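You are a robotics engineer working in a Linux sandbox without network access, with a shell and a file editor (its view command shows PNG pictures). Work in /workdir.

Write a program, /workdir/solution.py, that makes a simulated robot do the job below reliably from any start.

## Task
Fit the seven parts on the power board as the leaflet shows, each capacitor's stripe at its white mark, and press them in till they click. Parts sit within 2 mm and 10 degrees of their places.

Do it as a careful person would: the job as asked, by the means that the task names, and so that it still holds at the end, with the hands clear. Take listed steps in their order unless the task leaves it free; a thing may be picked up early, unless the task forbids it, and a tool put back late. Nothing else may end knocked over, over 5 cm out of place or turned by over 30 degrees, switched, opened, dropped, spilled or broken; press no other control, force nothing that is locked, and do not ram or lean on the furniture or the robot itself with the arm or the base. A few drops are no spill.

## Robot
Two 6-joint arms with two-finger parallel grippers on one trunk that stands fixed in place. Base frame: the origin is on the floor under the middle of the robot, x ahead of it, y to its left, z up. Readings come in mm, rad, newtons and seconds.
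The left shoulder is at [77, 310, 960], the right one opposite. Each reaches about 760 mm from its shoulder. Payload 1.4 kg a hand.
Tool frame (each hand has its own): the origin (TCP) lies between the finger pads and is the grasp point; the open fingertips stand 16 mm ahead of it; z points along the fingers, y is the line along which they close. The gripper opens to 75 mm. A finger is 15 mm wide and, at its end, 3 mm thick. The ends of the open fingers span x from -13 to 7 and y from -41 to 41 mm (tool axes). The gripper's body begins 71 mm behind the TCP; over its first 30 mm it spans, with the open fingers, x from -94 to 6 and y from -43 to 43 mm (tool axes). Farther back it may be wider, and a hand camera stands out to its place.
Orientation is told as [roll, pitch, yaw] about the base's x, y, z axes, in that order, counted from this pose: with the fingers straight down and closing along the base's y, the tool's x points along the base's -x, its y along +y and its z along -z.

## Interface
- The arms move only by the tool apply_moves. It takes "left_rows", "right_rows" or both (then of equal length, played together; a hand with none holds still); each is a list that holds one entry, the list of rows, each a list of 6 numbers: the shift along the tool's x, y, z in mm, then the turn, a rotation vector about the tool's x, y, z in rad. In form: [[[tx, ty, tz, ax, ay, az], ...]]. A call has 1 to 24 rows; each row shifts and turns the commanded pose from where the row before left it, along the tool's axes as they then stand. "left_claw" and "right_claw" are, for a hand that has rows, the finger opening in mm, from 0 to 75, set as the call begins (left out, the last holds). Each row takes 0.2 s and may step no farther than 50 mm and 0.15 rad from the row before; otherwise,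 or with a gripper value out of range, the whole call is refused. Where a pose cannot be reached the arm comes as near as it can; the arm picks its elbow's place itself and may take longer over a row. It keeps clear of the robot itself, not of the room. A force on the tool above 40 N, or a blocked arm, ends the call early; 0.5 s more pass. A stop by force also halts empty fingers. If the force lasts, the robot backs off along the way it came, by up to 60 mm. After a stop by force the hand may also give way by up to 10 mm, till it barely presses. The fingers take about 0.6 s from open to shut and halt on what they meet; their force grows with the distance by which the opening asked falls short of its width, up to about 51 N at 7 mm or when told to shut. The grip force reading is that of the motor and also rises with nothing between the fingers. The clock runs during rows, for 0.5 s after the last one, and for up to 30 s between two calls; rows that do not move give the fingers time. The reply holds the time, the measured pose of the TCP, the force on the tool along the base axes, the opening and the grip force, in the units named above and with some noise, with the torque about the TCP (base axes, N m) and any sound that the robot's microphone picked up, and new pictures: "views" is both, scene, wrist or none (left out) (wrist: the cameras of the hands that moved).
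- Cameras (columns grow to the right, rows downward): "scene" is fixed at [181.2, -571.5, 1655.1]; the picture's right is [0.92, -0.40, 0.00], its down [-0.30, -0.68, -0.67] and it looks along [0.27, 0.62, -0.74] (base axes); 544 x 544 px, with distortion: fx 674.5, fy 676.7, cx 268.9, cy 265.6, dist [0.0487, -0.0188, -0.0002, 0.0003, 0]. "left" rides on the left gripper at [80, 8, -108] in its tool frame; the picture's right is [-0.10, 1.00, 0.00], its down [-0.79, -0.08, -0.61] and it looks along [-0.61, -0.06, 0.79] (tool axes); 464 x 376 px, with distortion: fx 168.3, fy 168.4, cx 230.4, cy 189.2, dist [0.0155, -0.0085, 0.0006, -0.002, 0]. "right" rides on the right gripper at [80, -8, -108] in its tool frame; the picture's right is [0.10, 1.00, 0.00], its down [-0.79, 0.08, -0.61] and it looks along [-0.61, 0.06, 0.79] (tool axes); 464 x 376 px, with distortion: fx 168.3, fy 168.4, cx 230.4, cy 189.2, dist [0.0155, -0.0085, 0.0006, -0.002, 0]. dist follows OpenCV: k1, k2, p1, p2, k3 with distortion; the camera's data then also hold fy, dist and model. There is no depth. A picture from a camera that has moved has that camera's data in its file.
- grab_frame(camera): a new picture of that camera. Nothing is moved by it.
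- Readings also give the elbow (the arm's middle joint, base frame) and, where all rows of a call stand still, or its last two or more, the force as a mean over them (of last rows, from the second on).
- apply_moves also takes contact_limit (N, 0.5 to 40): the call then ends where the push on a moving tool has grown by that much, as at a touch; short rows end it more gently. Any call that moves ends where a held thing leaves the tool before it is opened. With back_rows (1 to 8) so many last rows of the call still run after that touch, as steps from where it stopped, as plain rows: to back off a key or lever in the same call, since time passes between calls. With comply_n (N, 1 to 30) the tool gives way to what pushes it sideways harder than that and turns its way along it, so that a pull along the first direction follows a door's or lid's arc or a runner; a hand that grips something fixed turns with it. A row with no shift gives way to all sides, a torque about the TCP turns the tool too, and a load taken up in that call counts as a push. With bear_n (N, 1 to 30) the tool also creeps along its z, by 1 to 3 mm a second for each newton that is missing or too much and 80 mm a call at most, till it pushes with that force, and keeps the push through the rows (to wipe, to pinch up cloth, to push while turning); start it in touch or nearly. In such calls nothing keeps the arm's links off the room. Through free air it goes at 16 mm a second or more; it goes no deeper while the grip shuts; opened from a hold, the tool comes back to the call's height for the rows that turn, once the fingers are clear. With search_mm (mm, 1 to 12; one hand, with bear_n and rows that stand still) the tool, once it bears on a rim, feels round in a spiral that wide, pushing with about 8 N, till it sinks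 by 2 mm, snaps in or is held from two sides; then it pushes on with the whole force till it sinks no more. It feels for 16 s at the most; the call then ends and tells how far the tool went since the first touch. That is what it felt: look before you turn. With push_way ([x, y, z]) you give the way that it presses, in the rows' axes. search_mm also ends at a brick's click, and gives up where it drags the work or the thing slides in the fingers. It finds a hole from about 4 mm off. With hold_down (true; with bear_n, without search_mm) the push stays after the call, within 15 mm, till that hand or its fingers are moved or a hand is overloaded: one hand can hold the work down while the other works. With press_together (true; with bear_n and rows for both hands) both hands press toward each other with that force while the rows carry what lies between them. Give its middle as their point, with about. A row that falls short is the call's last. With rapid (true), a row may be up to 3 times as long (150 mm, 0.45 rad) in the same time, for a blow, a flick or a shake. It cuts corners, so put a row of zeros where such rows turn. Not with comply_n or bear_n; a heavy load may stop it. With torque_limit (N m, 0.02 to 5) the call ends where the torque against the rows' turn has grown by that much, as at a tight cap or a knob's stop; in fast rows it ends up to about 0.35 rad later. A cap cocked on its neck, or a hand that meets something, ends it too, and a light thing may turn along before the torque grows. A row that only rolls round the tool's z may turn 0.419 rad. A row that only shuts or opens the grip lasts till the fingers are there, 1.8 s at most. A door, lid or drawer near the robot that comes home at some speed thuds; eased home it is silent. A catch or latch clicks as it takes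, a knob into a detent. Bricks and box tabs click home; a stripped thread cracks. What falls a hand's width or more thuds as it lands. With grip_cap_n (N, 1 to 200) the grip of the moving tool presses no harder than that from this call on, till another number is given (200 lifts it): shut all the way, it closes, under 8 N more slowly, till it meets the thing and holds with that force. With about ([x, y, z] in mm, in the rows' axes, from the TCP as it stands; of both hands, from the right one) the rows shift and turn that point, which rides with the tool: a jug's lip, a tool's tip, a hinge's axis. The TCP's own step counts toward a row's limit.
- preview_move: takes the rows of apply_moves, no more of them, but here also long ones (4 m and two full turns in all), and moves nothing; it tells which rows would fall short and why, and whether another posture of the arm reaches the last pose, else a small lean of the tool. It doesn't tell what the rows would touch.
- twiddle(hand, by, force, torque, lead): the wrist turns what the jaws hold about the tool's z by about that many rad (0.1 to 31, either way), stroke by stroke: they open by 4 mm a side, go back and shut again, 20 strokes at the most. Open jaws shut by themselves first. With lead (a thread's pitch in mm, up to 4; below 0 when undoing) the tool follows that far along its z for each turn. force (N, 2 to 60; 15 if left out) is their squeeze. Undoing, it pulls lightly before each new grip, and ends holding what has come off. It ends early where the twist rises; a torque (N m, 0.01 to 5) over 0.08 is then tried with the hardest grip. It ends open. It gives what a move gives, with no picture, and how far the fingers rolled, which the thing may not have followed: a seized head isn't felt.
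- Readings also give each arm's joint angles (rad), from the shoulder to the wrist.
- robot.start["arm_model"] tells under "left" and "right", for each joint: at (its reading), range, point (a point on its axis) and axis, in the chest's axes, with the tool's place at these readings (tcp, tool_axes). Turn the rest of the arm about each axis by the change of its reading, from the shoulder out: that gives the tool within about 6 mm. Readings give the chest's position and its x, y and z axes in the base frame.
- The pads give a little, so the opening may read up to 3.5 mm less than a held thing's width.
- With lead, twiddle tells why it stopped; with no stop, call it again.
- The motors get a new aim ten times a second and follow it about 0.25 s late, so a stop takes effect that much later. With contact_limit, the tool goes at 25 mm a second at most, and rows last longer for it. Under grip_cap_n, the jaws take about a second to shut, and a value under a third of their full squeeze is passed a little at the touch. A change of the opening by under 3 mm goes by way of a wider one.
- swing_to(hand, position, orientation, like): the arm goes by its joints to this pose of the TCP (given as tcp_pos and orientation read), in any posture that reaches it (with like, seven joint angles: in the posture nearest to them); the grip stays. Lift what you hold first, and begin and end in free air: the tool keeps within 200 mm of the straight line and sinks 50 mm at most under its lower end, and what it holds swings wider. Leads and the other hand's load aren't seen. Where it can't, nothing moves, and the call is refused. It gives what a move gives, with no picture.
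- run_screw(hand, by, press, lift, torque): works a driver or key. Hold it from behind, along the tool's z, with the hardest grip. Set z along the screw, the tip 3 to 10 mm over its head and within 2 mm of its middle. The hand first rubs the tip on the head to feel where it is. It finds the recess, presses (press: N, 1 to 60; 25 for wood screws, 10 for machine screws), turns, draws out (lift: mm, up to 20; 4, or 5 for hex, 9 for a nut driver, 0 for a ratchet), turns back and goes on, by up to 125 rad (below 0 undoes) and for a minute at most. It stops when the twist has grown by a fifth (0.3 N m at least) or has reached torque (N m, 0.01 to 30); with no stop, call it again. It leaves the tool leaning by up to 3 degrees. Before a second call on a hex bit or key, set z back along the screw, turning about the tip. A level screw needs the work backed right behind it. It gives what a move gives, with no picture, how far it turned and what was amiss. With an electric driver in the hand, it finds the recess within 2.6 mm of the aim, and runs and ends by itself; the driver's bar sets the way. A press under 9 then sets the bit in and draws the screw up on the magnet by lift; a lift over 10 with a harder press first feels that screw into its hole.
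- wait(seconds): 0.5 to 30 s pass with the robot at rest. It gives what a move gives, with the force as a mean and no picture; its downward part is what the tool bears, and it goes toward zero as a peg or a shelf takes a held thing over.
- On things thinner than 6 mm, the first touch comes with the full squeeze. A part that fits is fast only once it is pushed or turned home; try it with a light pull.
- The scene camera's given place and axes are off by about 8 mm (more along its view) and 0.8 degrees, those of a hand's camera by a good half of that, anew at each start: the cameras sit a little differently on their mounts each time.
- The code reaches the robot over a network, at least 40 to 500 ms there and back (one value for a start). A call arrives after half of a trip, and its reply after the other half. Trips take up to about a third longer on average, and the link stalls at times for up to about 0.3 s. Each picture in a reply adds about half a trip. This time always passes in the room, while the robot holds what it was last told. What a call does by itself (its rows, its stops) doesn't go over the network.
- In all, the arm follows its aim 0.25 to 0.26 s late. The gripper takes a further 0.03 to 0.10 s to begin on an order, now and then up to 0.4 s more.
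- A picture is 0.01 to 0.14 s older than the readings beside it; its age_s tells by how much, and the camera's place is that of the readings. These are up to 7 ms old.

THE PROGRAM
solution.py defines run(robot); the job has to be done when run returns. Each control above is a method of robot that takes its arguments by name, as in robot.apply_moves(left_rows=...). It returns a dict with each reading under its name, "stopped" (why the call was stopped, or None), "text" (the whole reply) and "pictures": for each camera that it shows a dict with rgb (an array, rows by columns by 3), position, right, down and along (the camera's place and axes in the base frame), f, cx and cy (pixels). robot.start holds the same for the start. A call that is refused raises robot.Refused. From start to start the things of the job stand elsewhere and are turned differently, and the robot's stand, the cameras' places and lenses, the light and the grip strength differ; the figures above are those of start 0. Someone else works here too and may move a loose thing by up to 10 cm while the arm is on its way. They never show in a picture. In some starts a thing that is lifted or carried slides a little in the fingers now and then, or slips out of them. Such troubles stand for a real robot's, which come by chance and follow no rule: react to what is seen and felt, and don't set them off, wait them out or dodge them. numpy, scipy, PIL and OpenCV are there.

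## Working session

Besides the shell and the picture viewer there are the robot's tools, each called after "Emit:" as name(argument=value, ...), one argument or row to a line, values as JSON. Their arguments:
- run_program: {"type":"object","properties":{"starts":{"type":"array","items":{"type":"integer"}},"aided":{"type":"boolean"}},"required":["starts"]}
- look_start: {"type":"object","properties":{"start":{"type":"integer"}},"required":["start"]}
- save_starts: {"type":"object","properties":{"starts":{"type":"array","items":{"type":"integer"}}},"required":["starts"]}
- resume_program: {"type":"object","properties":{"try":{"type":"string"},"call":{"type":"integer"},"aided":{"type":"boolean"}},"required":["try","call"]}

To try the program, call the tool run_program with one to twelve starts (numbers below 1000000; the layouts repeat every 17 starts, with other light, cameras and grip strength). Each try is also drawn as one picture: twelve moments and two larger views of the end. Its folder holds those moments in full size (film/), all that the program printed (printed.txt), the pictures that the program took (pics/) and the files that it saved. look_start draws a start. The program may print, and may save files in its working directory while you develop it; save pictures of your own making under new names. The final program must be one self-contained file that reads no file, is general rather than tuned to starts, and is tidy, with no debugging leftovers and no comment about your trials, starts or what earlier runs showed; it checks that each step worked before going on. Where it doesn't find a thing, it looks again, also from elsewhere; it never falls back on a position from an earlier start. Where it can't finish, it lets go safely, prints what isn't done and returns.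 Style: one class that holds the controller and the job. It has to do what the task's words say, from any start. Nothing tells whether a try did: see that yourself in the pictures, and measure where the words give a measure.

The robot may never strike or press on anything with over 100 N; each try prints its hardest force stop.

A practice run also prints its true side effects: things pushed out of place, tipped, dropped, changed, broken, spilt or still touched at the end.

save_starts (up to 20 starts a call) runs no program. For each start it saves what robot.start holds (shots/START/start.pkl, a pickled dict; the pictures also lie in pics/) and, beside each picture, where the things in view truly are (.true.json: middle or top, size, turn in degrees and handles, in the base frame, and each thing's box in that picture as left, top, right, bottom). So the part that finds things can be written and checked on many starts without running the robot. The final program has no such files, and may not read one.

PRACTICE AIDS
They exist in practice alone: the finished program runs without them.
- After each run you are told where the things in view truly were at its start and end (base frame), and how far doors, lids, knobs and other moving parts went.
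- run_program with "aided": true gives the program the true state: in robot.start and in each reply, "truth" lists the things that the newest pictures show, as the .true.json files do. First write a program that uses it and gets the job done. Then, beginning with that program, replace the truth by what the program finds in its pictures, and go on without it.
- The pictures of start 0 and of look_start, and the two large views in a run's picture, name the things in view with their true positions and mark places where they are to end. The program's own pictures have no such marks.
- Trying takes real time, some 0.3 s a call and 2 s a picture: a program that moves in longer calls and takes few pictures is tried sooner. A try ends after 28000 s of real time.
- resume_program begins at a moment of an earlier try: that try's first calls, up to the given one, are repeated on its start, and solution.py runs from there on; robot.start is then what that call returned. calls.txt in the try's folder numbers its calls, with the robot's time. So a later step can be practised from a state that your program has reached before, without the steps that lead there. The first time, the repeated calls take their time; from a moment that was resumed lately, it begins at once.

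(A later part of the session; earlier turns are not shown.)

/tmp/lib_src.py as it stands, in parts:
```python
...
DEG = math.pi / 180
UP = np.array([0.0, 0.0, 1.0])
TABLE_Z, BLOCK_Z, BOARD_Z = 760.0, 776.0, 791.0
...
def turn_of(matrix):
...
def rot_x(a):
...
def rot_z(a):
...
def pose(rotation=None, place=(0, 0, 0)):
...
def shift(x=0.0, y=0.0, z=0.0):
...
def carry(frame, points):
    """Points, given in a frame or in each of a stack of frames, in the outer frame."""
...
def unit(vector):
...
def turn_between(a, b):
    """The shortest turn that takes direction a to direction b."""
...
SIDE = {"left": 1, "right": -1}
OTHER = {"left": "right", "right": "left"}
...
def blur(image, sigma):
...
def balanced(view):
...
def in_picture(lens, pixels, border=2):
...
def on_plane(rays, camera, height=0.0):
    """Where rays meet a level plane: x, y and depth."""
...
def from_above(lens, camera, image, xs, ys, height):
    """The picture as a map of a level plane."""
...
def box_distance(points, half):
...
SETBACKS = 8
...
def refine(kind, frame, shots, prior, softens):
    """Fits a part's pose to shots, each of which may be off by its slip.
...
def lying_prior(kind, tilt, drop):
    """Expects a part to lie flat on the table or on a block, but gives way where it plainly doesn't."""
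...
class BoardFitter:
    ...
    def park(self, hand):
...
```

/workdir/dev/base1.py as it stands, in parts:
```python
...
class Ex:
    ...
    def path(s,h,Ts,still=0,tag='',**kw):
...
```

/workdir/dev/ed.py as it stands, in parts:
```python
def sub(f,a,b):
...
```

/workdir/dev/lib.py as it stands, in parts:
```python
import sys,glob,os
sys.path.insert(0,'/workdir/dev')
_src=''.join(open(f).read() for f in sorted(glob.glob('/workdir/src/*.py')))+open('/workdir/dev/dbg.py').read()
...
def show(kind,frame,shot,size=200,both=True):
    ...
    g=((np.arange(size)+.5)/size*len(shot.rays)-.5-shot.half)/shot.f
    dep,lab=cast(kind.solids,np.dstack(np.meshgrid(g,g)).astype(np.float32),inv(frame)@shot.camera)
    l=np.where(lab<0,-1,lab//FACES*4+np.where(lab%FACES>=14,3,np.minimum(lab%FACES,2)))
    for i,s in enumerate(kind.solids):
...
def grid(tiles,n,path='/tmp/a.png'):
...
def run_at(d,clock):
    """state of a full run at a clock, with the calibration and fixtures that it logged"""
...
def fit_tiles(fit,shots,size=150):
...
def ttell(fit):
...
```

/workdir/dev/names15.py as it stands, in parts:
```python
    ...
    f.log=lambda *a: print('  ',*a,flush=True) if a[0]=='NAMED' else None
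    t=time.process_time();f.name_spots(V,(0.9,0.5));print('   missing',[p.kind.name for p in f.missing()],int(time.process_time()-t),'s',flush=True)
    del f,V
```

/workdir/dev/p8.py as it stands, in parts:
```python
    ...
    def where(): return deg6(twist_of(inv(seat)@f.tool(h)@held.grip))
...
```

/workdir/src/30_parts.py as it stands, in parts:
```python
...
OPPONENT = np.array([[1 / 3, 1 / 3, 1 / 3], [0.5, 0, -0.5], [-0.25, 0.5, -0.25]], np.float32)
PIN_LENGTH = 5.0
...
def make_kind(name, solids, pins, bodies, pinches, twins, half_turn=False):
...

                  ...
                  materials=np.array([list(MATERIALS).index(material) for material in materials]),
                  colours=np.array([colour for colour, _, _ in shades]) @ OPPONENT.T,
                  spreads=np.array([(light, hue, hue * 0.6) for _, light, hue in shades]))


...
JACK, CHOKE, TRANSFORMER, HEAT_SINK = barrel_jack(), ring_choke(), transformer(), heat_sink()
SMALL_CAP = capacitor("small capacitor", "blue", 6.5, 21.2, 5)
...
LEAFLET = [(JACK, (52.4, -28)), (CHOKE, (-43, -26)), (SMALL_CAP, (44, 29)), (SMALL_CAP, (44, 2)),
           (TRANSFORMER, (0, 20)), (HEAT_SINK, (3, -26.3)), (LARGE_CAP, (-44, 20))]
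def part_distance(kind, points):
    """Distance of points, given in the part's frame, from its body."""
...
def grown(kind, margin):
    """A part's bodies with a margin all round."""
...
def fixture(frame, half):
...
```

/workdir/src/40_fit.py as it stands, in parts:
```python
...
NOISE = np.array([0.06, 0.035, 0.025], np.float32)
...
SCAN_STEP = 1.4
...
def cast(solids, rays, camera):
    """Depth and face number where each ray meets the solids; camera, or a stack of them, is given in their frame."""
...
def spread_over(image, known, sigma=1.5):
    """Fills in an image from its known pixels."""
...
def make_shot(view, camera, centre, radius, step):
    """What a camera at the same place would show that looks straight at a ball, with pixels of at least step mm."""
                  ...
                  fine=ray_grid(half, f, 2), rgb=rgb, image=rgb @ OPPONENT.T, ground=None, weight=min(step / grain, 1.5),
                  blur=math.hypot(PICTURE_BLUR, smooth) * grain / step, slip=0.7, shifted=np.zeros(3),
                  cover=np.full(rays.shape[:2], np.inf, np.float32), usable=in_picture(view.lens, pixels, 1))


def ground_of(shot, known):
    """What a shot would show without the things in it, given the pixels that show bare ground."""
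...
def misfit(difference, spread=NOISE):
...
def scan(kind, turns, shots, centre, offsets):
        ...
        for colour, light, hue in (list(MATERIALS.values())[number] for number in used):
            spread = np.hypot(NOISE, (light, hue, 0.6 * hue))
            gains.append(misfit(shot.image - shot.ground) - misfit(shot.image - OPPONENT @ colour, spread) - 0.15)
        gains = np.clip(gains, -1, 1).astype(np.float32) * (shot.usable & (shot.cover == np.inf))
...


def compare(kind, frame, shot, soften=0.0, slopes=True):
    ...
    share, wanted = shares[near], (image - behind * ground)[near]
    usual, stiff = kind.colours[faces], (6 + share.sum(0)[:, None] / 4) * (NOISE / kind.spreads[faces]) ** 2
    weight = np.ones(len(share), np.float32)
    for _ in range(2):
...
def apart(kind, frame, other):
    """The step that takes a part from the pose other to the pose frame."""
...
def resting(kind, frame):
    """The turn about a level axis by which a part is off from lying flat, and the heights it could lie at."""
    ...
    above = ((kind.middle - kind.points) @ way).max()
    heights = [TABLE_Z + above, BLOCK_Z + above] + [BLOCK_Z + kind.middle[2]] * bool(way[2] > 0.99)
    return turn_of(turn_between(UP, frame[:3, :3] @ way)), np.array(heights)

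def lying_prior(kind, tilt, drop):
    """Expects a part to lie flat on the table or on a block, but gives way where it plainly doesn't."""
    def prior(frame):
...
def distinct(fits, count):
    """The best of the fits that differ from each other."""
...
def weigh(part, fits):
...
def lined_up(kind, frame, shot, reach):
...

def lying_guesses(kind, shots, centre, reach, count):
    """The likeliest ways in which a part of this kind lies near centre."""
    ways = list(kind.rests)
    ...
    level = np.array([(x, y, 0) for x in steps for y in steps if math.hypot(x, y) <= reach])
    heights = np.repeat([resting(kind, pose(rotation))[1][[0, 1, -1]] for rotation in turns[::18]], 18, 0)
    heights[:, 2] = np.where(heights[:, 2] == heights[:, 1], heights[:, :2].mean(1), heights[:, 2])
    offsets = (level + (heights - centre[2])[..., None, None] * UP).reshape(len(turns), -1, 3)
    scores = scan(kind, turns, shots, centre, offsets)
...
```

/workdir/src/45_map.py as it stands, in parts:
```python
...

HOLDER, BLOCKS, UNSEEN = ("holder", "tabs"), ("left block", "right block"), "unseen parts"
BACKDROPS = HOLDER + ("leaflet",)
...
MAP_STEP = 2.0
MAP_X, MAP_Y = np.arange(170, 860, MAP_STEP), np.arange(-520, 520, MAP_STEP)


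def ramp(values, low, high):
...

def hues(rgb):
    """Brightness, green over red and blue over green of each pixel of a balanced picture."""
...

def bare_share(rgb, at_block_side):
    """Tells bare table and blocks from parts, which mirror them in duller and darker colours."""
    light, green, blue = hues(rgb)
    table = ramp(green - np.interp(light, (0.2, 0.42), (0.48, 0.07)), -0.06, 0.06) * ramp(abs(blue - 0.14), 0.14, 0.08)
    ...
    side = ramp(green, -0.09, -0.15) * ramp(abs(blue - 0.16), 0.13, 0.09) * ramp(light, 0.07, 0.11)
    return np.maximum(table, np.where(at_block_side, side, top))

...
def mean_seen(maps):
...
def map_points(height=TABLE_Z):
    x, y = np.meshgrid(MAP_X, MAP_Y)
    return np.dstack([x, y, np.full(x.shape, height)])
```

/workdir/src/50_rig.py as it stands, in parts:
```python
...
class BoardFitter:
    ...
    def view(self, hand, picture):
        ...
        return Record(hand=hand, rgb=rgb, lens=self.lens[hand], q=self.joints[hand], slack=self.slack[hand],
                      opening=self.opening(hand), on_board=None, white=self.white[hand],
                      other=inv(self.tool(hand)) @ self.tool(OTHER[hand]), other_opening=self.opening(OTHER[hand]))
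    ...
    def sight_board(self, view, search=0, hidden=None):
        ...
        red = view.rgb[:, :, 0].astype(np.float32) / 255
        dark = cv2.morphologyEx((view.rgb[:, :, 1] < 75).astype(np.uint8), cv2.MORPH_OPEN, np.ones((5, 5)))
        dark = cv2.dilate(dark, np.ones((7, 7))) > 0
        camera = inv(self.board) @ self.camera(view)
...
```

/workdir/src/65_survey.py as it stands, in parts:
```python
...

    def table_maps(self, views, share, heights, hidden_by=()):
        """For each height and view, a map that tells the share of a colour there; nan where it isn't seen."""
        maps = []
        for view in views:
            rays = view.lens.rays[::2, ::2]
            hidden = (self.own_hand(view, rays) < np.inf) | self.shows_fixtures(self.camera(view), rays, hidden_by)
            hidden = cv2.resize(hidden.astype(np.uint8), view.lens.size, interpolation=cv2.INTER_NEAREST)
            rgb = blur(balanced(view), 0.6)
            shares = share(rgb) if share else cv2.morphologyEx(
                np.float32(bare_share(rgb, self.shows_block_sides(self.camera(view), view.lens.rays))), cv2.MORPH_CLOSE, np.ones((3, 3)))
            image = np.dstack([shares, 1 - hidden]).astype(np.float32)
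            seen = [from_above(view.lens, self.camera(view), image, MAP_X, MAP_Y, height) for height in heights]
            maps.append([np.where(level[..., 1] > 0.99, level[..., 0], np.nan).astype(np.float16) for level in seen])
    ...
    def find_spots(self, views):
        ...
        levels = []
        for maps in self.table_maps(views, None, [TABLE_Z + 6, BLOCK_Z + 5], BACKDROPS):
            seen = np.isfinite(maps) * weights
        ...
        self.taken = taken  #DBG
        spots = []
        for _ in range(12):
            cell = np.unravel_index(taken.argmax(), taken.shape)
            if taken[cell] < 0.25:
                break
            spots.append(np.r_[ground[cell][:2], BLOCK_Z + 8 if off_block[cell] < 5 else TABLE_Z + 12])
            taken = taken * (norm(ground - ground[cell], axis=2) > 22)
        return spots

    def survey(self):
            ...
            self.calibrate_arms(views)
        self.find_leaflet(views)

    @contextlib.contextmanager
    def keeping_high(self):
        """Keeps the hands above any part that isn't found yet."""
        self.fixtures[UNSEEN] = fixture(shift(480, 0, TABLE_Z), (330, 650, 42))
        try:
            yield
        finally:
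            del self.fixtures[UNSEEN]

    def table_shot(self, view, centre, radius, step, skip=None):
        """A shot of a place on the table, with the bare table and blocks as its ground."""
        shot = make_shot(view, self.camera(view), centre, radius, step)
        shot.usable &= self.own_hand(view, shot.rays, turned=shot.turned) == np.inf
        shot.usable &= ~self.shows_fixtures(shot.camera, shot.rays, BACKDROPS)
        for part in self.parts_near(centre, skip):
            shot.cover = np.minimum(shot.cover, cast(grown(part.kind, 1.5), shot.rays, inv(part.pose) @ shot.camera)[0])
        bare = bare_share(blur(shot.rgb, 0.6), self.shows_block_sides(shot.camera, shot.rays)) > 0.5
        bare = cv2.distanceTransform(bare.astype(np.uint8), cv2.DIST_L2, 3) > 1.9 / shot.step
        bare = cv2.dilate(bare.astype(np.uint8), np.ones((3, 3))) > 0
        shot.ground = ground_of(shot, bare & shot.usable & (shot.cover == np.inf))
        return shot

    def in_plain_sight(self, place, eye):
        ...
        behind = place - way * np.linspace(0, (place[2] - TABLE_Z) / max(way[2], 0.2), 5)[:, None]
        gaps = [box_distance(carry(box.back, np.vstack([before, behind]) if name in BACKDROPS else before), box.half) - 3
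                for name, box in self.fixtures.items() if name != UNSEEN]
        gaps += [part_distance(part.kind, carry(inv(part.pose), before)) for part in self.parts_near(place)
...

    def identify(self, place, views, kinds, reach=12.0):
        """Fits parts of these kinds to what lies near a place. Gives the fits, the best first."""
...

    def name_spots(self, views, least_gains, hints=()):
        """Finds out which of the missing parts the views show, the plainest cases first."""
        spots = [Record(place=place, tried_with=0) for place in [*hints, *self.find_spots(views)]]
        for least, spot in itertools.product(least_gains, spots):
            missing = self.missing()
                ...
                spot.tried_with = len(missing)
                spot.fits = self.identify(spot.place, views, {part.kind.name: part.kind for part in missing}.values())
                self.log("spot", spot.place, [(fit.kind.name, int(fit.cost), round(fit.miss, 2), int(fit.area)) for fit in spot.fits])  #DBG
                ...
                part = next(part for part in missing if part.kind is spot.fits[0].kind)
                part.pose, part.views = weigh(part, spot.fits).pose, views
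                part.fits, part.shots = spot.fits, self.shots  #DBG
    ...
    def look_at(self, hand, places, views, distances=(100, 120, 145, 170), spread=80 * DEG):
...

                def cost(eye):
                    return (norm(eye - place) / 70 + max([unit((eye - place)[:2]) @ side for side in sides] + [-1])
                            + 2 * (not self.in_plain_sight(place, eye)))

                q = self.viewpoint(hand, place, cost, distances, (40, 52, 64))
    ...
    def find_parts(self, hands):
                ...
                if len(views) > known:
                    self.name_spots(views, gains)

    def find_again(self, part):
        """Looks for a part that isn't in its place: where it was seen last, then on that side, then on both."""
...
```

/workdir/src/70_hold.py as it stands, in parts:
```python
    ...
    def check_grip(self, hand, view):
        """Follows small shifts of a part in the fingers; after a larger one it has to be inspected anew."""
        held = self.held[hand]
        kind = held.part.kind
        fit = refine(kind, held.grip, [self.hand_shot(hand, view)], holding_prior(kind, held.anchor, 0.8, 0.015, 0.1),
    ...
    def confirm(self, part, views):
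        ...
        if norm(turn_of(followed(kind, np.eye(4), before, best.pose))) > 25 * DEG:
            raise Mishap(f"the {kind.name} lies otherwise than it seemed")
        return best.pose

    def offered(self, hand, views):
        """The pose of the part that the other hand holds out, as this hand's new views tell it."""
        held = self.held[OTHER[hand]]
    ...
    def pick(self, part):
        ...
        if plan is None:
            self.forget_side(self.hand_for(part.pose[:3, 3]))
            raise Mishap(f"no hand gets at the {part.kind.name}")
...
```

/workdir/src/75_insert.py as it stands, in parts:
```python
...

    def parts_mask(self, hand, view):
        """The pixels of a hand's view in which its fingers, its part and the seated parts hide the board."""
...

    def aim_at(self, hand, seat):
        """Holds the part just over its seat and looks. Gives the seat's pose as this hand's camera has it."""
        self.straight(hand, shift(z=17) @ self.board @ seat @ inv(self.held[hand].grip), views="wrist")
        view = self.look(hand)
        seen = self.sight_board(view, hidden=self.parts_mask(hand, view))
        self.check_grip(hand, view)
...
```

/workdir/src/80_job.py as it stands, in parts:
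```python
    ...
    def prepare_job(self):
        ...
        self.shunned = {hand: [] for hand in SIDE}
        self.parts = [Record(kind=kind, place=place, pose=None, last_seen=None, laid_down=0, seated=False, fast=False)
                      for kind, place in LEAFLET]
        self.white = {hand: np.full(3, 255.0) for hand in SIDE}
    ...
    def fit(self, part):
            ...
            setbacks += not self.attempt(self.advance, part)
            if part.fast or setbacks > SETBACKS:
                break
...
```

View /tmp/a.png

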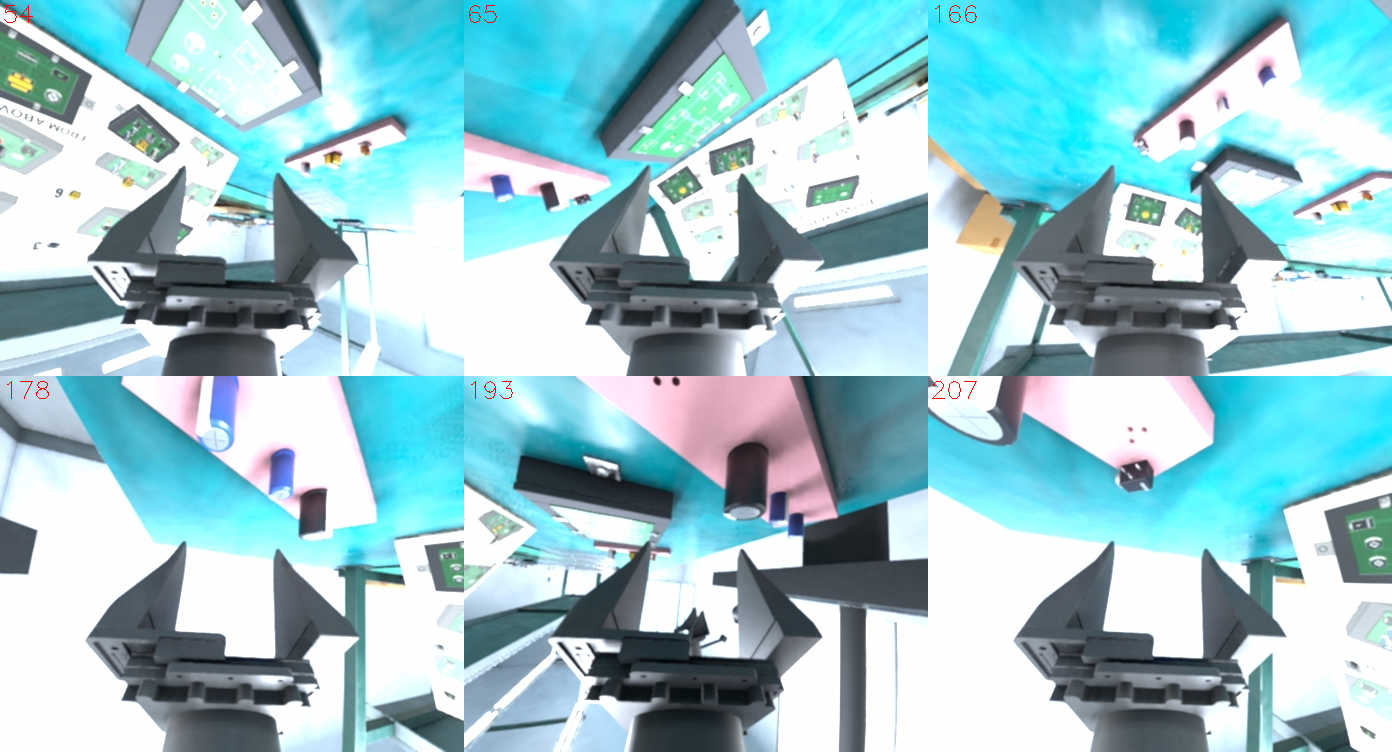

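```bash
cd /workdir; cp -r src /tmp/src_016; python3 - <<'E'
import sys;sys.path.insert(0,'/workdir/dev')
from ed import sub
# clipping
sub('30_parts.py',"colours=np.array([colour for colour, _, _ in shades]) @ OPPONENT.T,","colours=np.array([colour for colour, _, _ in shades]),")
sub('40_fit.py',"""shifted=np.zeros(3),
                  cover=""","""shifted=np.zeros(3),
                  ceiling=255 / view.white, cover=""")
sub('40_fit.py',"""np.float32), usable=in_picture(view.lens, pixels, 1))""","""np.float32),
                  usable=in_picture(view.lens, pixels, 1))""")
sub('40_fit.py',"""            spread = np.hypot(NOISE, (light, hue, 0.6 * hue))
            gains.append(misfit(shot.image - shot.ground) - misfit(shot.image - OPPONENT @ colour, spread) - 0.15)""",
"""            colour, spread = OPPONENT @ np.minimum(colour, shot.ceiling), np.hypot(NOISE, (light, hue, 0.6 * hue))
            gains.append(misfit(shot.image - shot.ground) - misfit(shot.image - colour, spread) - 0.15)""")
sub('40_fit.py',"""    usual, stiff = kind.colours[faces], (6 + share.sum(0)[:, None] / 4) * (NOISE / kind.spreads[faces]) ** 2
""","""    usual = np.minimum(kind.colours[faces], shot.ceiling) @ OPPONENT.T
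    stiff = (6 + share.sum(0)[:, None] / 4) * (NOISE / kind.spreads[faces]) ** 2
""")
# floors
sub('40_fit.py',"""    heights = [TABLE_Z + above, BLOCK_Z + above] + [BLOCK_Z + kind.middle[2]] * bool(way[2] > 0.99)
    return turn_of(turn_between(UP, frame[:3, :3] @ way)), np.array(heights)""",
"""    floors = [TABLE_Z, BLOCK_Z, BOARD_Z] + [BLOCK_Z - PIN_LENGTH, BOARD_Z - PIN_LENGTH] * bool(way[2] > 0.99)
    return turn_of(turn_between(UP, frame[:3, :3] @ way)), np.array(floors) + above""")
sub('40_fit.py','''"""Expects a part to lie flat on the table or on a block, but''','''"""Expects a part to lie flat on the table, a block or the board, but''')
sub('40_fit.py',"""def lying_guesses(kind, shots, centre, reach, count):
    \"\"\"The likeliest ways in which a part of this kind lies near centre.\"\"\"""","""def lying_guesses(kind, shots, centre, reach, floors, count):
    \"\"\"The likeliest ways in which a part of this kind lies near centre, with its lowest point at one of the floors.\"\"\"""")
sub('40_fit.py',"""    heights = np.repeat([resting(kind, pose(rotation))[1][[0, 1, -1]] for rotation in turns[::18]], 18, 0)
    heights[:, 2] = np.where(heights[:, 2] == heights[:, 1], heights[:, :2].mean(1), heights[:, 2])
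""","""    heights = ((kind.middle - kind.points) @ turns[:, 2].T).max(0)[:, None] + floors
""")
# shares
sub('45_map.py','''def hues(rgb):''','''def smoothed(view):
    return blur(balanced(view), 0.6)


def hues(rgb):''')
for n in('teal','pink','board','paper'):
    s=open('src/45_map.py').read()
    import re
    s=re.sub(r'def %s_share\(rgb\):\n    (\w+), green, blue = hues\(rgb\)'%n,r'def %s_share(view):\n    \1, green, blue = hues(smoothed(view))'%n,s)
    open('src/45_map.py','w').write(s)
sub('45_map.py','''def bare_share(rgb, at_block_side):
    """Tells bare table and blocks from parts, which mirror them in duller and darker colours."""
''','''def bare_share(rgb, at_block_side, ceiling):
    """Tells bare table and blocks from parts, which mirror them in duller and darker colours.

    ceiling is the brightest colour that the camera can tell; if the blocks reach it, all that is as bright is bare."""
''')
sub('45_map.py','''    return np.maximum(table, np.where(at_block_side, side, top))''','''    glaring = ramp((rgb / ceiling).max(2), 0.9, 0.96) * ramp(rgb[..., 2] / ceiling[2], 0.6, 0.7) * (ceiling[0] < 0.8)
    return np.max([table, np.where(at_block_side, side, top), glaring], 0)''')
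sub('45_map.py','''MAP_X, MAP_Y = np.arange(170, 860, MAP_STEP), np.arange(-520, 520, MAP_STEP)
''','''MAP_X, MAP_Y = np.arange(170, 860, MAP_STEP), np.arange(-520, 520, MAP_STEP)
HOLDER_X, HOLDER_Y = np.arange(-82.0, 83), np.arange(-57.0, 58)
''')
sub('45_map.py','''    return np.dstack([x, y, np.full(x.shape, height)])
''','''    return np.dstack([x, y, np.full(x.shape, height)])


def peaks(taken, count):
    """The cells of a map in which the most is taken up, some way apart."""
    ground, cells = map_points(), []
    while len(cells) < count and taken.max() > 0.25:
        cells.append(np.unravel_index(taken.argmax(), taken.shape))
        taken = taken * (norm(ground - ground[cells[-1]], axis=2) > 22)
    return cells
''')
sub('50_rig.py',"opening=self.opening(hand), on_board=None, white=self.white[hand],","opening=self.opening(hand), on_board=None, white=self.white[hand], offset=np.zeros(3),")
sub('50_rig.py',"""        dark = cv2.morphologyEx((view.rgb[:, :, 1] < 75).astype(np.uint8), cv2.MORPH_OPEN, np.ones((5, 5)))
        dark = cv2.dilate(dark, np.ones((7, 7))) > 0""","""        dark = (view.rgb[:, :, 1] < max(75, 0.26 * view.white[1])).astype(np.uint8)
        dark = cv2.dilate(cv2.morphologyEx(dark, cv2.MORPH_OPEN, np.ones((5, 5))), np.ones((7, 7))) > 0""")
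# maps
sub('65_survey.py','''        """For each height and view, a map that tells the share of a colour there; nan where it isn't seen."""
        maps = []
        for view in views:
            rays = view.lens.rays[::2, ::2]
            hidden = (self.own_hand(view, rays) < np.inf) | self.shows_fixtures(self.camera(view), rays, hidden_by)
            hidden = cv2.resize(hidden.astype(np.uint8), view.lens.size, interpolation=cv2.INTER_NEAREST)
            rgb = blur(balanced(view), 0.6)
            shares = share(rgb) if share else cv2.morphologyEx(
                np.float32(bare_share(rgb, self.shows_block_sides(self.camera(view), view.lens.rays))), cv2.MORPH_CLOSE, np.ones((3, 3)))
            image = np.dstack([shares, 1 - hidden]).astype(np.float32)
''','''        """For each height and view, a map of what share tells for the view's pixels; nan where it isn't seen."""
        maps = []
        for view in views:
            image = np.dstack([share(view), ~self.hidden_in(view, hidden_by)]).astype(np.float32)
''')
sub('65_survey.py','''    def table_maps(self''','''    def hidden_in(self, view, fixtures=(), loads=()):
        """The pixels of a view that show its own hand, these fixtures or these parts (each a kind and its pose)."""
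        rays, camera = view.lens.rays[::2, ::2], self.camera(view)
        hidden = (self.own_hand(view, rays) < np.inf) | self.shows_fixtures(camera, rays, fixtures)
        for kind, frame in loads:
            hidden |= cast(grown(kind, 2.0), rays, inv(frame) @ camera)[1] >= 0
        return cv2.resize(hidden.astype(np.uint8), view.lens.size, interpolation=cv2.INTER_NEAREST) > 0

    def seated(self):
        return [(part.kind, part.pose) for part in self.parts if part.seated]

    def bare_table(self, view):
        share = bare_share(smoothed(view), self.shows_block_sides(self.camera(view), view.lens.rays), 255 / view.white)
        return cv2.morphologyEx(np.float32(share), cv2.MORPH_CLOSE, np.ones((3, 3)))

    def map_holder(self, views):
        """Keeps a picture of the empty board in its holder."""
        maps = [from_above(view.lens, view.on_board, np.dstack([balanced(view), ~self.hidden_in(view)]), HOLDER_X, HOLDER_Y, 0)
                for view in views if view.on_board is not None]
        maps = np.ma.masked_array(maps, np.repeat(np.array(maps)[..., 3:] < 0.99, 4, -1))
        self.empty_holder = np.float32(np.ma.median(maps, 0).filled(0.2)[..., :3] @ OPPONENT.T)

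    def holder_ground(self, image, camera, rays):
        """What an image would show of the empty board and holder, in the light that it shows them in."""
        u, v, _ = on_plane(rays, inv(self.board) @ camera)
        ground = cv2.remap(self.empty_holder, u - HOLDER_X[0].item(), v - HOLDER_Y[0].item(), cv2.INTER_LINEAR,
                           borderMode=cv2.BORDER_REPLICATE)
        return np.float32(ground + spread_over(image - ground, misfit(image - ground) < 0.7, 4))

    def odd_on_holder(self, view):
        image, camera = smoothed(view) @ OPPONENT.T, self.camera(view)
        odd = ramp(misfit(image - self.holder_ground(image, camera, view.lens.rays)), 0.3, 1.0)
        return np.where(self.hidden_in(view, (), self.seated()), 0.3, odd * self.shows_fixtures(camera, view.lens.rays, HOLDER))

    def over_holder(self, points, margin=0.0):
        box = self.fixtures["holder"]
        return box_distance(carry(box.back, points)[..., :2], box.half[:2]) < margin

    def table_maps(self''')
sub('65_survey.py',"self.table_maps(views, None, [TABLE_Z + 6","self.table_maps(views, self.bare_table, [TABLE_Z + 6")
sub('65_survey.py','''        spots = []
        for _ in range(12):
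            cell = np.unravel_index(taken.argmax(), taken.shape)
            if taken[cell] < 0.25:
                break
            spots.append(np.r_[ground[cell][:2], BLOCK_Z + 8 if off_block[cell] < 5 else TABLE_Z + 12])
            taken = taken * (norm(ground - ground[cell], axis=2) > 22)
        return spots
''','''        return [np.r_[ground[cell][:2], BLOCK_Z + 8 if off_block[cell] < 5 else TABLE_Z + 12] for cell in peaks(taken, 12)]

    def spots_on_holder(self, views):
        """Places on the board and its holder that look otherwise than they did at first, the likeliest first."""
        ground = map_points(BOARD_Z + 8)
        odd = mean_seen(self.table_maps(views, self.odd_on_holder, [BOARD_Z + 8])[0]) * self.over_holder(ground)
        for kind, frame in self.seated():
            odd[part_distance(kind, carry(inv(frame), ground)) < 3] = 0
        self.odd = odd  #DBG
        return [ground[cell] for cell in peaks(blur(odd, 2.2), 4)]
''')
sub('65_survey.py','''        self.find_leaflet(views)

''','''        self.find_leaflet(views)
        self.map_holder(views)

''')
sub('65_survey.py','''        """A shot of a place on the table, with the bare table and blocks as its ground."""
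        shot = make_shot(view, self.camera(view), centre, radius, step)
        shot.usable &= self.own_hand(view, shot.rays, turned=shot.turned) == np.inf
        shot.usable &= ~self.shows_fixtures(shot.camera, shot.rays, BACKDROPS)
''','''        """A shot of a place on the table or on the holder, with what would be seen there if it were bare as its ground."""
        shot, on_holder = make_shot(view, pose(None, view.offset) @ self.camera(view), centre, radius, step), self.over_holder(centre)
        shot.usable &= self.own_hand(view, shot.rays, turned=shot.turned) == np.inf
        backdrop = self.shows_fixtures(shot.camera, shot.rays, BACKDROPS)
        holder = self.shows_fixtures(shot.camera, shot.rays, ["holder"] * bool(on_holder))
        shot.usable &= holder | ~backdrop
''')
sub('65_survey.py','''self.shows_block_sides(shot.camera, shot.rays)) > 0.5''','''self.shows_block_sides(shot.camera, shot.rays), shot.ceiling) > 0.5''')
sub('65_survey.py','''        shot.ground = ground_of(shot, bare & shot.usable & (shot.cover == np.inf))
''','''        shot.ground = ground_of(shot, bare & shot.usable & ~backdrop & (shot.cover == np.inf))
        if on_holder:
            shot.ground[holder] = self.holder_ground(shot.image, shot.camera, shot.rays)[holder]
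''')
sub('65_survey.py','''        gaps = [box_distance(carry(box.back, np.vstack([before, behind]) if name in BACKDROPS else before), box.half) - 3
                for name, box in self.fixtures.items() if name != UNSEEN]''','''        backdrops = ["leaflet"] if self.over_holder(place) else BACKDROPS
        gaps = [box_distance(carry(box.back, np.vstack([before, behind]) if name in backdrops else before), box.half) - 3
                for name, box in self.fixtures.items() if name not in UNSEEN]''')
s=open('src/65_survey.py').read()
a=s.index("    def identify(");b=s.index("    def name_spots(")
s=s[:a]+'''    def fit_kinds(self, place, views, kinds, reach, count):
        """Fits parts of these kinds, each from so many guesses, to what lies near a place. Gives the fits, the best first."""
        floors = np.array((BOARD_Z - PIN_LENGTH, BOARD_Z, BOARD_Z + 7) if self.over_holder(place)
                          else (TABLE_Z, BLOCK_Z - PIN_LENGTH, BLOCK_Z))
        shots = [self.table_shot(view, place, reach + 26, SCAN_STEP) for view in views]
        guesses = distinct([guess for kind in kinds if views
                            for guess in lying_guesses(kind, shots, place, reach, floors, count)], 2 * count)
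        if not guesses:
            return []
        fits = distinct(self.polish([guess for guess in guesses if guess.cost < 0.4 * guesses[0].cost], views, 1.3, 0.15, 3), 3)
        twins = [Record(kind=fits[0].kind, pose=fits[0].pose @ twin) for twin in fits[0].kind.twins]
        fits = distinct(fits + self.polish(twins, views, 1.3, 0.15, 3), 5)
        return distinct([fit for fit in self.polish(fits, views, 0.65, 0.03, 1.2)
                         if floors[0] - 8 < carry(fit.pose, fit.kind.points)[:, 2].min() < floors[2] + 8], 5)

    def in_line_with(self, fit, view):
        """A copy of a view whose camera is shifted so that it agrees with a fit."""
        view = Record(**vars(view))
        for reach in (7, 2):
            shot = self.table_shot(view, carry(fit.pose, fit.kind.middle), fit.kind.radius + reach + 3, 1.0)
            shot.slip = 2.5
            view.offset = view.offset - lined_up(fit.kind, fit.pose, shot, reach)
        return view

    def identify(self, place, views, kinds):
        """Finds what lies near a place. Gives the fits, the best first, and the views that they are made to.

        Far from the board the cameras' places are less well known: a poor fit serves to line the views up for a better one."""
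        views = [view for view, _, _ in self.views_of(place, views, 4)]
        fits = self.fit_kinds(place, views, kinds, 12.0, 5)
        if fits and 0.2 < fits[0].miss < 0.7 and fits[0].cost < -0.3 * fits[0].area:
            lined = [self.in_line_with(fits[0], view) for view in views]
            kinds = {fit.kind.name: fit.kind for fit in fits}.values()
            better = self.fit_kinds(carry(fits[0].pose, fits[0].kind.middle), lined, kinds, 6.0, 16)
            self.log("  again", [(fit.kind.name, int(fit.cost), round(fit.miss, 2)) for fit in fits[:1] + better[:1]], np.round([view.offset for view in lined]).tolist())  #DBG
            if better and better[0].cost < fits[0].cost:
                return better, lined
        return fits, views

'''+s[b:]
open('src/65_survey.py','w').write(s)
sub('65_survey.py','''    def name_spots(self, views, least_gains, hints=()):
        """Finds out which of the missing parts the views show, the plainest cases first."""
        spots = [Record(place=place, tried_with=0) for place in [*hints, *self.find_spots(views)]]
''','''    def name_spots(self, places, views, least_gains):
        """Finds out which of the missing parts the views show at these places, the plainest cases first."""
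        spots = [Record(place=place, tried_with=0) for place in places]
''')
sub('65_survey.py',"spot.fits = self.identify(spot.place","spot.fits, spot.views = self.identify(spot.place")
sub('65_survey.py',"part.pose, part.views = weigh(part, spot.fits).pose, views","part.pose, part.views = weigh(part, spot.fits).pose, spot.views")
sub('65_survey.py',"self.name_spots(views, gains)","self.name_spots(self.find_spots(views), views, gains)")
sub('65_survey.py','''                def cost(eye):
                    return (norm(eye - place) / 70 + max([unit((eye - place)[:2]) @ side for side in sides] + [-1])
                            + 2 * (not self.in_plain_sight(place, eye)))
''','''                def cost(eye, whim=self.chance.normal(0, 0.2, 3)):
                    return (norm(eye - place) / 70 + max([unit((eye - place)[:2]) @ side for side in sides] + [-1])
                            + 2 * (not self.in_plain_sight(place, eye)) + whim @ unit(eye - place))
''')
sub('65_survey.py','''        self.fixtures[UNSEEN] = fixture(shift(480, 0, TABLE_Z), (330, 650, 42))
        try:
            yield
        finally:
            del self.fixtures[UNSEEN]
''','''        self.fixtures.update(zip(UNSEEN, (fixture(shift(480, 0, TABLE_Z), (330, 650, 42)), fixture(self.board, (84, 59, 30)))))
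        try:
            yield
        finally:
            for name in UNSEEN:
                del self.fixtures[name]
''')
sub('45_map.py','''("left block", "right block"), "unseen parts"''','''("left block", "right block"), ("on the table", "on the board")''')
s=open('src/65_survey.py').read()
a=s.index("    def find_again(")
s=s[:a]+'''    def search_near(self, hand, place):
        """Looks for the missing parts on the table near a place."""
        views = []
        self.park(OTHER[hand])
        with self.keeping_high():
            self.look_at(hand, [place], views)
            self.look_at_spots(hand, views, 1)
        if views:
            self.name_spots([place, *self.find_spots(views)], views, (0.9, 0.5))

    def search_holder(self, hand, place):
        """Looks for the missing parts on the board and its holder, and then on the table round these."""
        views, middle = [], self.board[:3, 3] + 8 * UP
        with self.keeping_high():
            for looking in (hand, OTHER[hand]):
                self.park(OTHER[looking])
                own = []
                self.look_at(looking, [middle + (0, 25 * SIDE[looking], 0)], own, (120, 145, 170), 50 * DEG)
                views += own
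            spots = self.spots_on_holder(views) if views else []
            for spot in spots[:1]:
                self.look_at(self.hand_for(spot), [spot], views, (100, 120))
        if views:
            self.name_spots(spots + [np.r_[place[:2], middle[2]]] * bool(self.over_holder(place)), views, (0.9, 0.5))
        for spot in self.find_spots(views)[:2] if views else ():
            if self.missing():
                self.search_near(self.hand_for(spot), spot)

    def find_again(self, part):
        """Looks for a part that isn't in its place: where it was seen last, then on that side, then everywhere."""
        place, part.last_seen = part.last_seen, None
        if place is None:
            part.searches += 1
            self.forget(list(SIDE))
            place = self.board[:3, 3]
        hand = self.hand_for(place)
        if part.pose is None and not self.over_holder(place):
            self.search_near(hand, np.r_[place[:2], np.clip(place[2], TABLE_Z + 12, BLOCK_Z + 8)])
        if part.pose is None and self.over_holder(place, 90):
            self.search_holder(hand, place)
        if part.pose is None and not part.searches:
            self.find_parts([hand])
        if part.pose is None:
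            raise Mishap(f"the {part.kind.name} isn't to be seen")

    def forget(self, hands):
        """Forgets the loose parts on these hands' sides, where something has been moved, and finds them anew."""
        for part in self.parts:
            if part.pose is not None and not part.seated and self.hand_for(part.pose[:3, 3]) in hands:
                part.pose = None
        self.find_parts(hands)
'''
open('src/65_survey.py','w').write(s)
s=open('src/70_hold.py').read().replace("self.forget_side(self.hand_for(part.pose[:3, 3]))","self.forget([self.hand_for(part.pose[:3, 3])])");open('src/70_hold.py','w').write(s)
sub('70_hold.py','''            raise Mishap(f"the {kind.name} lies otherwise than it seemed")
''','''            raise Mishap(f"the {kind.name} lies otherwise than it seemed")
        if best.miss + best.alone.miss > 0.5 and part.doubted < 2:
            part.doubted += 1
            raise Mishap(f"it isn't clear how the {kind.name} lies")
''')
sub('70_hold.py','''            self.forget([self.hand_for(part.pose[:3, 3])])
            raise
''','''            self.forget([self.hand_for(part.pose[:3, 3])])
            raise
        except Mishap:
            part.pose, part.last_seen = None, carry(part.pose, kind.middle)
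            raise
''')
sub('80_job.py','''last_seen=None, laid_down=0, seated=False, fast=False)
                      for kind, place in LEAFLET]''','''last_seen=None, seated=False, fast=False,
                             laid_down=0, doubted=0, searches=0) for kind, place in LEAFLET]''')
sub('80_job.py',"if part.fast or setbacks > SETBACKS:","if part.fast or setbacks > SETBACKS or part.searches > 1 and part in self.missing():")
s=open('src/75_insert.py').read()
a=s.index("    def parts_mask(");b=s.index("    def aim_at(")
s=s[:a]+s[b:]
s=s.replace("hidden=self.parts_mask(hand, view))","hidden=self.hidden_in(view, (), self.seated() + [(held.part.kind, self.tool(hand) @ held.grip)]))").replace("        self.straight(hand, shift(z=17) @ self.board @ seat @ inv(self.held[hand].grip)","        held = self.held[hand]\n        self.straight(hand, shift(z=17) @ self.board @ seat @ inv(held.grip)")
open('src/75_insert.py','w').write(s)
sub('../dev/names15.py',"f.name_spots(V,","f.name_spots(f.find_spots(V),V,")
E
grep -n "UNSEEN\|parts_mask\|part in self.missing" src/*
OMP_NUM_THREADS=1 timeout 500 python3 - <<'E'
exec(open('/workdir/dev/lib.py').read())
d='/workdir/runs/016_start1745';f=run_at(d,252);f.log=print
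place=np.array([626,-198,784.]);t=time.process_time()
fits,views=f.identify(place,[v for v in f.V if v.clock and 96<v.clock<209],[JACK,SMALL_CAP,HEAT_SINK])
for x in fits: print(ttell(x),x.slips.round(1).tolist())
print(time.process_time()-t)
tiles=fit_tiles(fits[0],f.shots,130)
d='/workdir/runs/016_start1734';f=run_at(d,224);f.log=print
os.system("grep -E 'spot|NAMED' %s/out.txt | head -20 | cut -c1-250"%d)
place=np.array([356,-106,772.]);t=time.process_time()
fits,views=f.identify(place,[v for v in f.V if v.clock and 96<v.clock<224],[JACK,SMALL_CAP,HEAT_SINK])
for x in fits: print(ttell(x),x.slips.round(1).tolist())
tiles+=fit_tiles(fits[0],f.shots,130)
grid(tiles,12)
E
```

```text
src/45_map.py:3:HOLDER, BLOCKS, UNSEEN = ("holder", "tabs"), ("left block", "right block"), ("on the table", "on the board")
src/65_survey.py:201:        self.fixtures.update(zip(UNSEEN, (fixture(shift(480, 0, TABLE_Z), (330, 650, 42)), fixture(self.board, (84, 59, 30)))))
src/65_survey.py:205:            for name in UNSEEN:
src/65_survey.py:232:                for name, box in self.fixtures.items() if name not in UNSEEN]
src/80_job.py:54:            if part.fast or setbacks > SETBACKS or part.searches > 1 and part in self.missing():
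223 spot [436. 268. 784.] [('transformer', -13826, np.float64(0.11), 9139), ('transformer', -13667, np.float64(0.12), 9132), ('heat sink', -5146, np.float64(0.64), 7479)]
223 NAMED transformer vs [-8.4 12.4  0.1] yaw -68/-70 tilt 0/0 [0, 158]
223 spot [352. 246. 784.] [('ring choke', -3014, np.float64(0.19), 4058), ('barrel jack', -2226, np.float64(0.43), 3370), ('barrel jack', -2215, np.float64(0.44), 3372), ('ring choke', -2148, np.float64(0.3), 4055)]
223 spot [514. 238. 772.] [('heat sink', -4689, np.float64(0.21), 7350), ('heat sink', -4335, np.float64(0.27), 7396), ('heat sink', -3337, np.float64(0.42), 7384), ('heat sink', -3211, np.float64(0.43), 7327)]
223 spot [ 454. -128.  784.] [('large capacitor', -5969, np.float64(0.11), 6889), ('large capacitor', -5195, np.float64(0.17), 6881), ('large capacitor', -4941, np.float64(0.18), 6938), ('heat sink', -4468, np.float64(0.22), 6099), ('large capacitor'
223 spot [ 506. -122.  784.] [('barrel jack', -2335, np.float64(0.08), 2800), ('barrel jack', -2089, np.float64(0.17), 2810), ('barrel jack', -2069, np.float64(0.18), 2829), ('barrel jack', -2008, np.float64(0.21), 2792), ('barrel jack', -1649, np.fl
223 spot [360. -92. 772.] [('small capacitor', -1534, np.float64(0.24), 2681), ('small capacitor', -1447, np.float64(0.28), 2692), ('small capacitor', -1381, np.float64(0.29), 2708), ('small capacitor', -1354, np.float64(0.29), 2702), ('small capacit
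223 spot [ 402. -130.  784.] [('small capacitor', -3011, np.float64(0.13), 3206), ('small capacitor', -2749, np.float64(0.18), 3203), ('small capacitor', -2544, np.float64(0.22), 3237), ('small capacitor', -2461, np.float64(0.23), 3208)]
223 NAMED small capacitor vs [ 2.   9.8 -0.3] yaw 4/4 tilt 1/0 [0]
223 spot [534. 228. 772.] [('heat sink', -4782, np.float64(0.2), 7375), ('heat sink', -4487, np.float64(0.25), 7074), ('heat sink', -3354, np.float64(0.42), 7374), ('heat sink', -3221, np.float64(0.43), 7342)]
223 spot [352. 246. 784.] [('ring choke', -3014, np.float64(0.19), 4058), ('barrel jack', -2226, np.float64(0.43), 3370), ('barrel jack', -2215, np.float64(0.44), 3372), ('ring choke', -2148, np.float64(0.3), 4055)]
223 NAMED ring choke vs [-8.1  8.9  0.4] yaw -133/45 tilt 98/95 [0]
223 spot [514. 238. 772.] [('heat sink', -4689, np.float64(0.21), 7350), ('heat sink', -4335, np.float64(0.27), 7396), ('heat sink', -3337, np.float64(0.42), 7384), ('heat sink', -3211, np.float64(0.43), 7327)]
223 NAMED heat sink vs [-10.8  17.2  -2.5] yaw 70/-111 tilt 72/108 [0]
223 spot [ 454. -128.  784.] [('large capacitor', -6023, np.float64(0.11), 6919), ('large capacitor', -5253, np.float64(0.17), 6896), ('large capacitor', -5004, np.float64(0.17), 6942), ('large capacitor', -4683, np.float64(0.17), 6911), ('large capa
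223 NAMED large capacitor vs [ 2.8 10.3 -0.4] yaw -176/-176 tilt 0/0 [0]
223 spot [ 506. -122.  784.] [('barrel jack', -2336, np.float64(0.08), 2801), ('barrel jack', -2091, np.float64(0.17), 2807), ('barrel jack', -2070, np.float64(0.18), 2829), ('barrel jack', -2010, np.float64(0.21), 2789), ('barrel jack', -1649, np.fl
223 NAMED barrel jack vs [ 1.9 12.1  0.7] yaw -85/-86 tilt 1/0 [0, 245]
223 spot [360. -92. 772.] [('small capacitor', -1530, np.float64(0.24), 2666), ('small capacitor', -1448, np.float64(0.28), 2673), ('small capacitor', -1380, np.float64(0.29), 2680), ('small capacitor', -1356, np.float64(0.29), 2652), ('small capacit
223 NAMED small capacitor vs [-1.8 10.2  1.4] yaw 102/-94 tilt 78/180 [0, 81, 150, 174, 176]
  again [('barrel jack', -2547, np.float64(0.39)), ('barrel jack', -3797, np.float64(0.12))] [[5.0, -1.0, 3.0], [-2.0, -1.0, -1.0], [0.0, 0.0, 1.0], [-1.0, -1.0, -2.0]]
barrel jack -3797 m0.12 a2917 [ 632. -202.  782.] yaw 22 tilt 91 [[-0.3, -2.6, -2.5], [-0.3, 0.0, 0.1], [-0.2, 2.5, 2.0], [0.8, 0.1, 0.2]]
barrel jack -3533 m0.19 a2993 [ 630. -197.  781.] yaw 22 tilt 87 [[-0.6, -2.3, -2.2], [-0.2, -0.1, 0.1], [-0.1, 2.3, 1.7], [0.9, 0.1, 0.0]]
barrel jack -3503 m0.21 a2921 [ 631. -200.  778.] yaw 23 tilt 10 [[-0.7, -2.6, -1.7], [-0.3, 0.8, 0.3], [0.1, 1.5, 1.3], [1.0, 0.3, -0.2]]
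barrel jack -3384 m0.23 a2924 [ 631. -199.  784.] yaw 23 tilt 172 [[-0.6, -2.3, -1.8], [-0.3, 0.7, 0.3], [-0.1, 1.5, 1.7], [0.9, 0.2, -0.3]]
barrel jack -2923 m0.30 a2953 [ 630. -202.  781.] yaw -156 tilt 93 [[1.5, -1.8, -1.5], [-1.2, -0.4, 0.1], [-0.3, 1.9, 1.3], [0.1, 0.3, -0.4]]
8.716798893
  again [('small capacitor', -1433, np.float64(0.25)), ('small capacitor', -1436, np.float64(0.25))] [[1.0, 0.0, -1.0], [-1.0, -2.0, 1.0], [0.0, 0.0, 0.0], [0.0, 1.0, -0.0]]
small capacitor -1436 m0.25 a2477 [360. -92. 775.] yaw 94 tilt 76 [[0.9, 0.2, 0.2], [-0.4, -0.1, -1.3], [-0.2, 0.2, 0.4], [-0.3, -0.3, 0.2]]
small capacitor -1323 m0.28 a2497 [360. -93. 775.] yaw 42 tilt 77 [[1.2, 0.2, 0.3], [-0.6, -0.1, -1.5], [-0.1, 0.2, 0.4], [-0.5, -0.3, 0.3]]
small capacitor -1320 m0.30 a2555 [360. -93. 775.] yaw 33 tilt 81 [[1.2, 0.2, 0.1], [-0.6, 0.3, -1.2], [-0.1, 0.1, 0.3], [-0.6, -0.5, 0.4]]
small capacitor -1300 m0.29 a2485 [363. -96. 777.] yaw -110 tilt 103 [[1.4, 0.2, 0.2], [-0.9, 0.0, -1.5], [0.0, 0.3, 0.3], [-0.6, -0.5, 0.4]]
```

View /tmp/a.png

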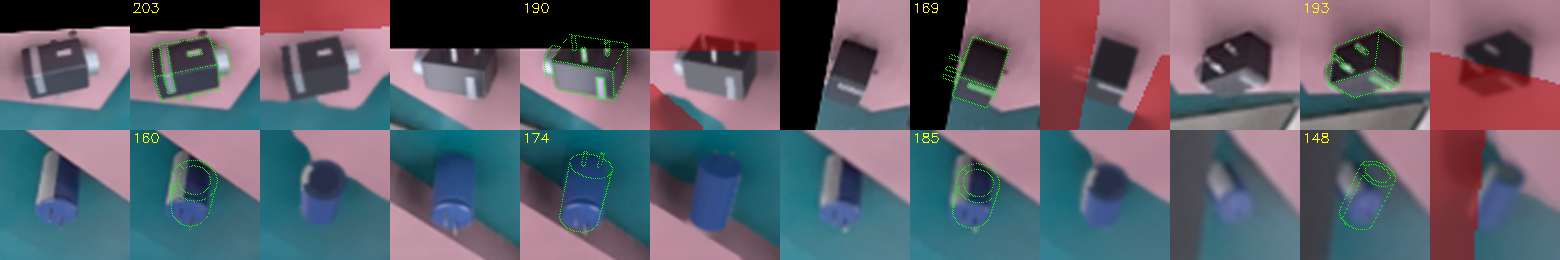

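```bash
cd /workdir; OMP_NUM_THREADS=1 timeout 500 python3 - <<'E'
exec(open('/workdir/dev/lib.py').read())
d='/workdir/runs/016_start1734';f=run_at(d,224);f.log=print
place=np.array([360,-92,772.]);V=[v for v in f.V if v.clock and 96<v.clock<224]
print([t for t in V[-3].truth if 'small' in t['name']])
print([(int(v.clock),w.round(2),int(dd)) for v,w,dd in f.views_of(place,V,8)])
views=[v for v,_,_ in f.views_of(place,V,4)]
shots=[f.table_shot(v,place,26,.65) for v in views];K=SMALL_CAP;out=[]
for yaw in range(0,360,60):
    R=rot_z(yaw*DEG)@rot_x(math.pi);P=pose(R,np.array([362,-92,770.6])-R@K.middle)
    x=refine(K,P,shots,lying_prior(K,.03,1.2),(2,1,.8,0,0,0));print(ttell(x),x.slips.round(1).tolist());out.append(x)
tiles=fit_tiles(min(out,key=lambda x:x.cost),shots,130)
for s in shots: tiles+=[cv2.resize((255*np.clip(a@inv(OPPONENT).T,0,1)[...,::-1]**.8).astype(np.uint8),(130,130)) for a in(s.image,s.ground)]+[cv2.resize(s.view.rgb[...,::-1],(130,130))]
shots=[f.table_shot(v,place,38,SCAN_STEP) for v in views]
for g in lying_guesses(K,shots,place,12,np.array([760,771,776.]),14): g.miss=0;g.area=0;print(ttell(g))
grid(tiles,12)
E
```

```text
[{'name': 'small capacitor', 'centre': [361.0, -101.0, 773.0], 'size': [13.0, 13.0, 26.0], 'yaw': -94.0, 'tilt': 180, 'foot_top_z': [760.0, 786.0]}, {'name': 'small capacitor', 'centre': [402.0, -142.0, 785.0], 'size': [13.0, 13.0, 26.0], 'yaw': 4.0, 'tilt': 0, 'foot_top_z': [771.0, 798.0]}]
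[(174, array([-0.57,  0.51,  0.64]), 118), (160, array([ 0.52, -0.57,  0.63]), 120), (185, array([ 0.55, -0.54,  0.63]), 167), (188, array([ 0.64, -0.53,  0.56]), 192), (102, array([0.05, 0.96, 0.27]), 396), (143, array([-0.01, -0.86,  0.51]), 310), (208, array([ 0.79, -0.4 ,  0.46]), 231), (125, array([0.21, 0.95, 0.23]), 456)]
small capacitor -1512 m0.18 a2960 [360. -91. 774.] yaw -16 tilt 174 [[1.4, -0.9, 0.8], [-0.8, 0.5, -0.3], [-0.6, 0.2, 0.0], [0.1, 0.2, -0.3]]
small capacitor -1362 m0.19 a2961 [360. -91. 774.] yaw 68 tilt 175 [[1.5, -1.0, 0.7], [-0.9, 0.5, -0.3], [-0.7, 0.2, 0.1], [0.1, 0.2, -0.3]]
small capacitor -1577 m0.18 a2951 [360. -91. 774.] yaw 125 tilt 174 [[1.2, -0.8, 0.8], [-0.7, 0.5, -0.2], [-0.6, 0.2, 0.1], [0.1, 0.1, -0.4]]
small capacitor -1524 m0.18 a2947 [360. -91. 774.] yaw 175 tilt 174 [[1.5, -0.9, 0.7], [-0.9, 0.6, -0.2], [-0.7, 0.2, 0.1], [0.1, 0.1, -0.3]]
small capacitor -1720 m0.17 a2960 [360. -91. 774.] yaw -90 tilt 174 [[1.5, -0.9, 0.6], [-0.9, 0.5, -0.2], [-0.8, 0.2, 0.1], [0.2, 0.2, -0.3]]
small capacitor -1709 m0.16 a2943 [360. -91. 774.] yaw -79 tilt 174 [[1.6, -1.0, 0.7], [-0.9, 0.6, -0.2], [-0.8, 0.2, 0.1], [0.1, 0.2, -0.3]]
small capacitor -51 m0.00 a0 [360. -91. 777.] yaw 50 tilt 90
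small capacitor -50 m0.00 a0 [360. -91. 777.] yaw 50 tilt 90
small capacitor -45 m0.00 a0 [359. -91. 777.] yaw 140 tilt 90
small capacitor -43 m0.00 a0 [359. -91. 777.] yaw 23 tilt 90
```

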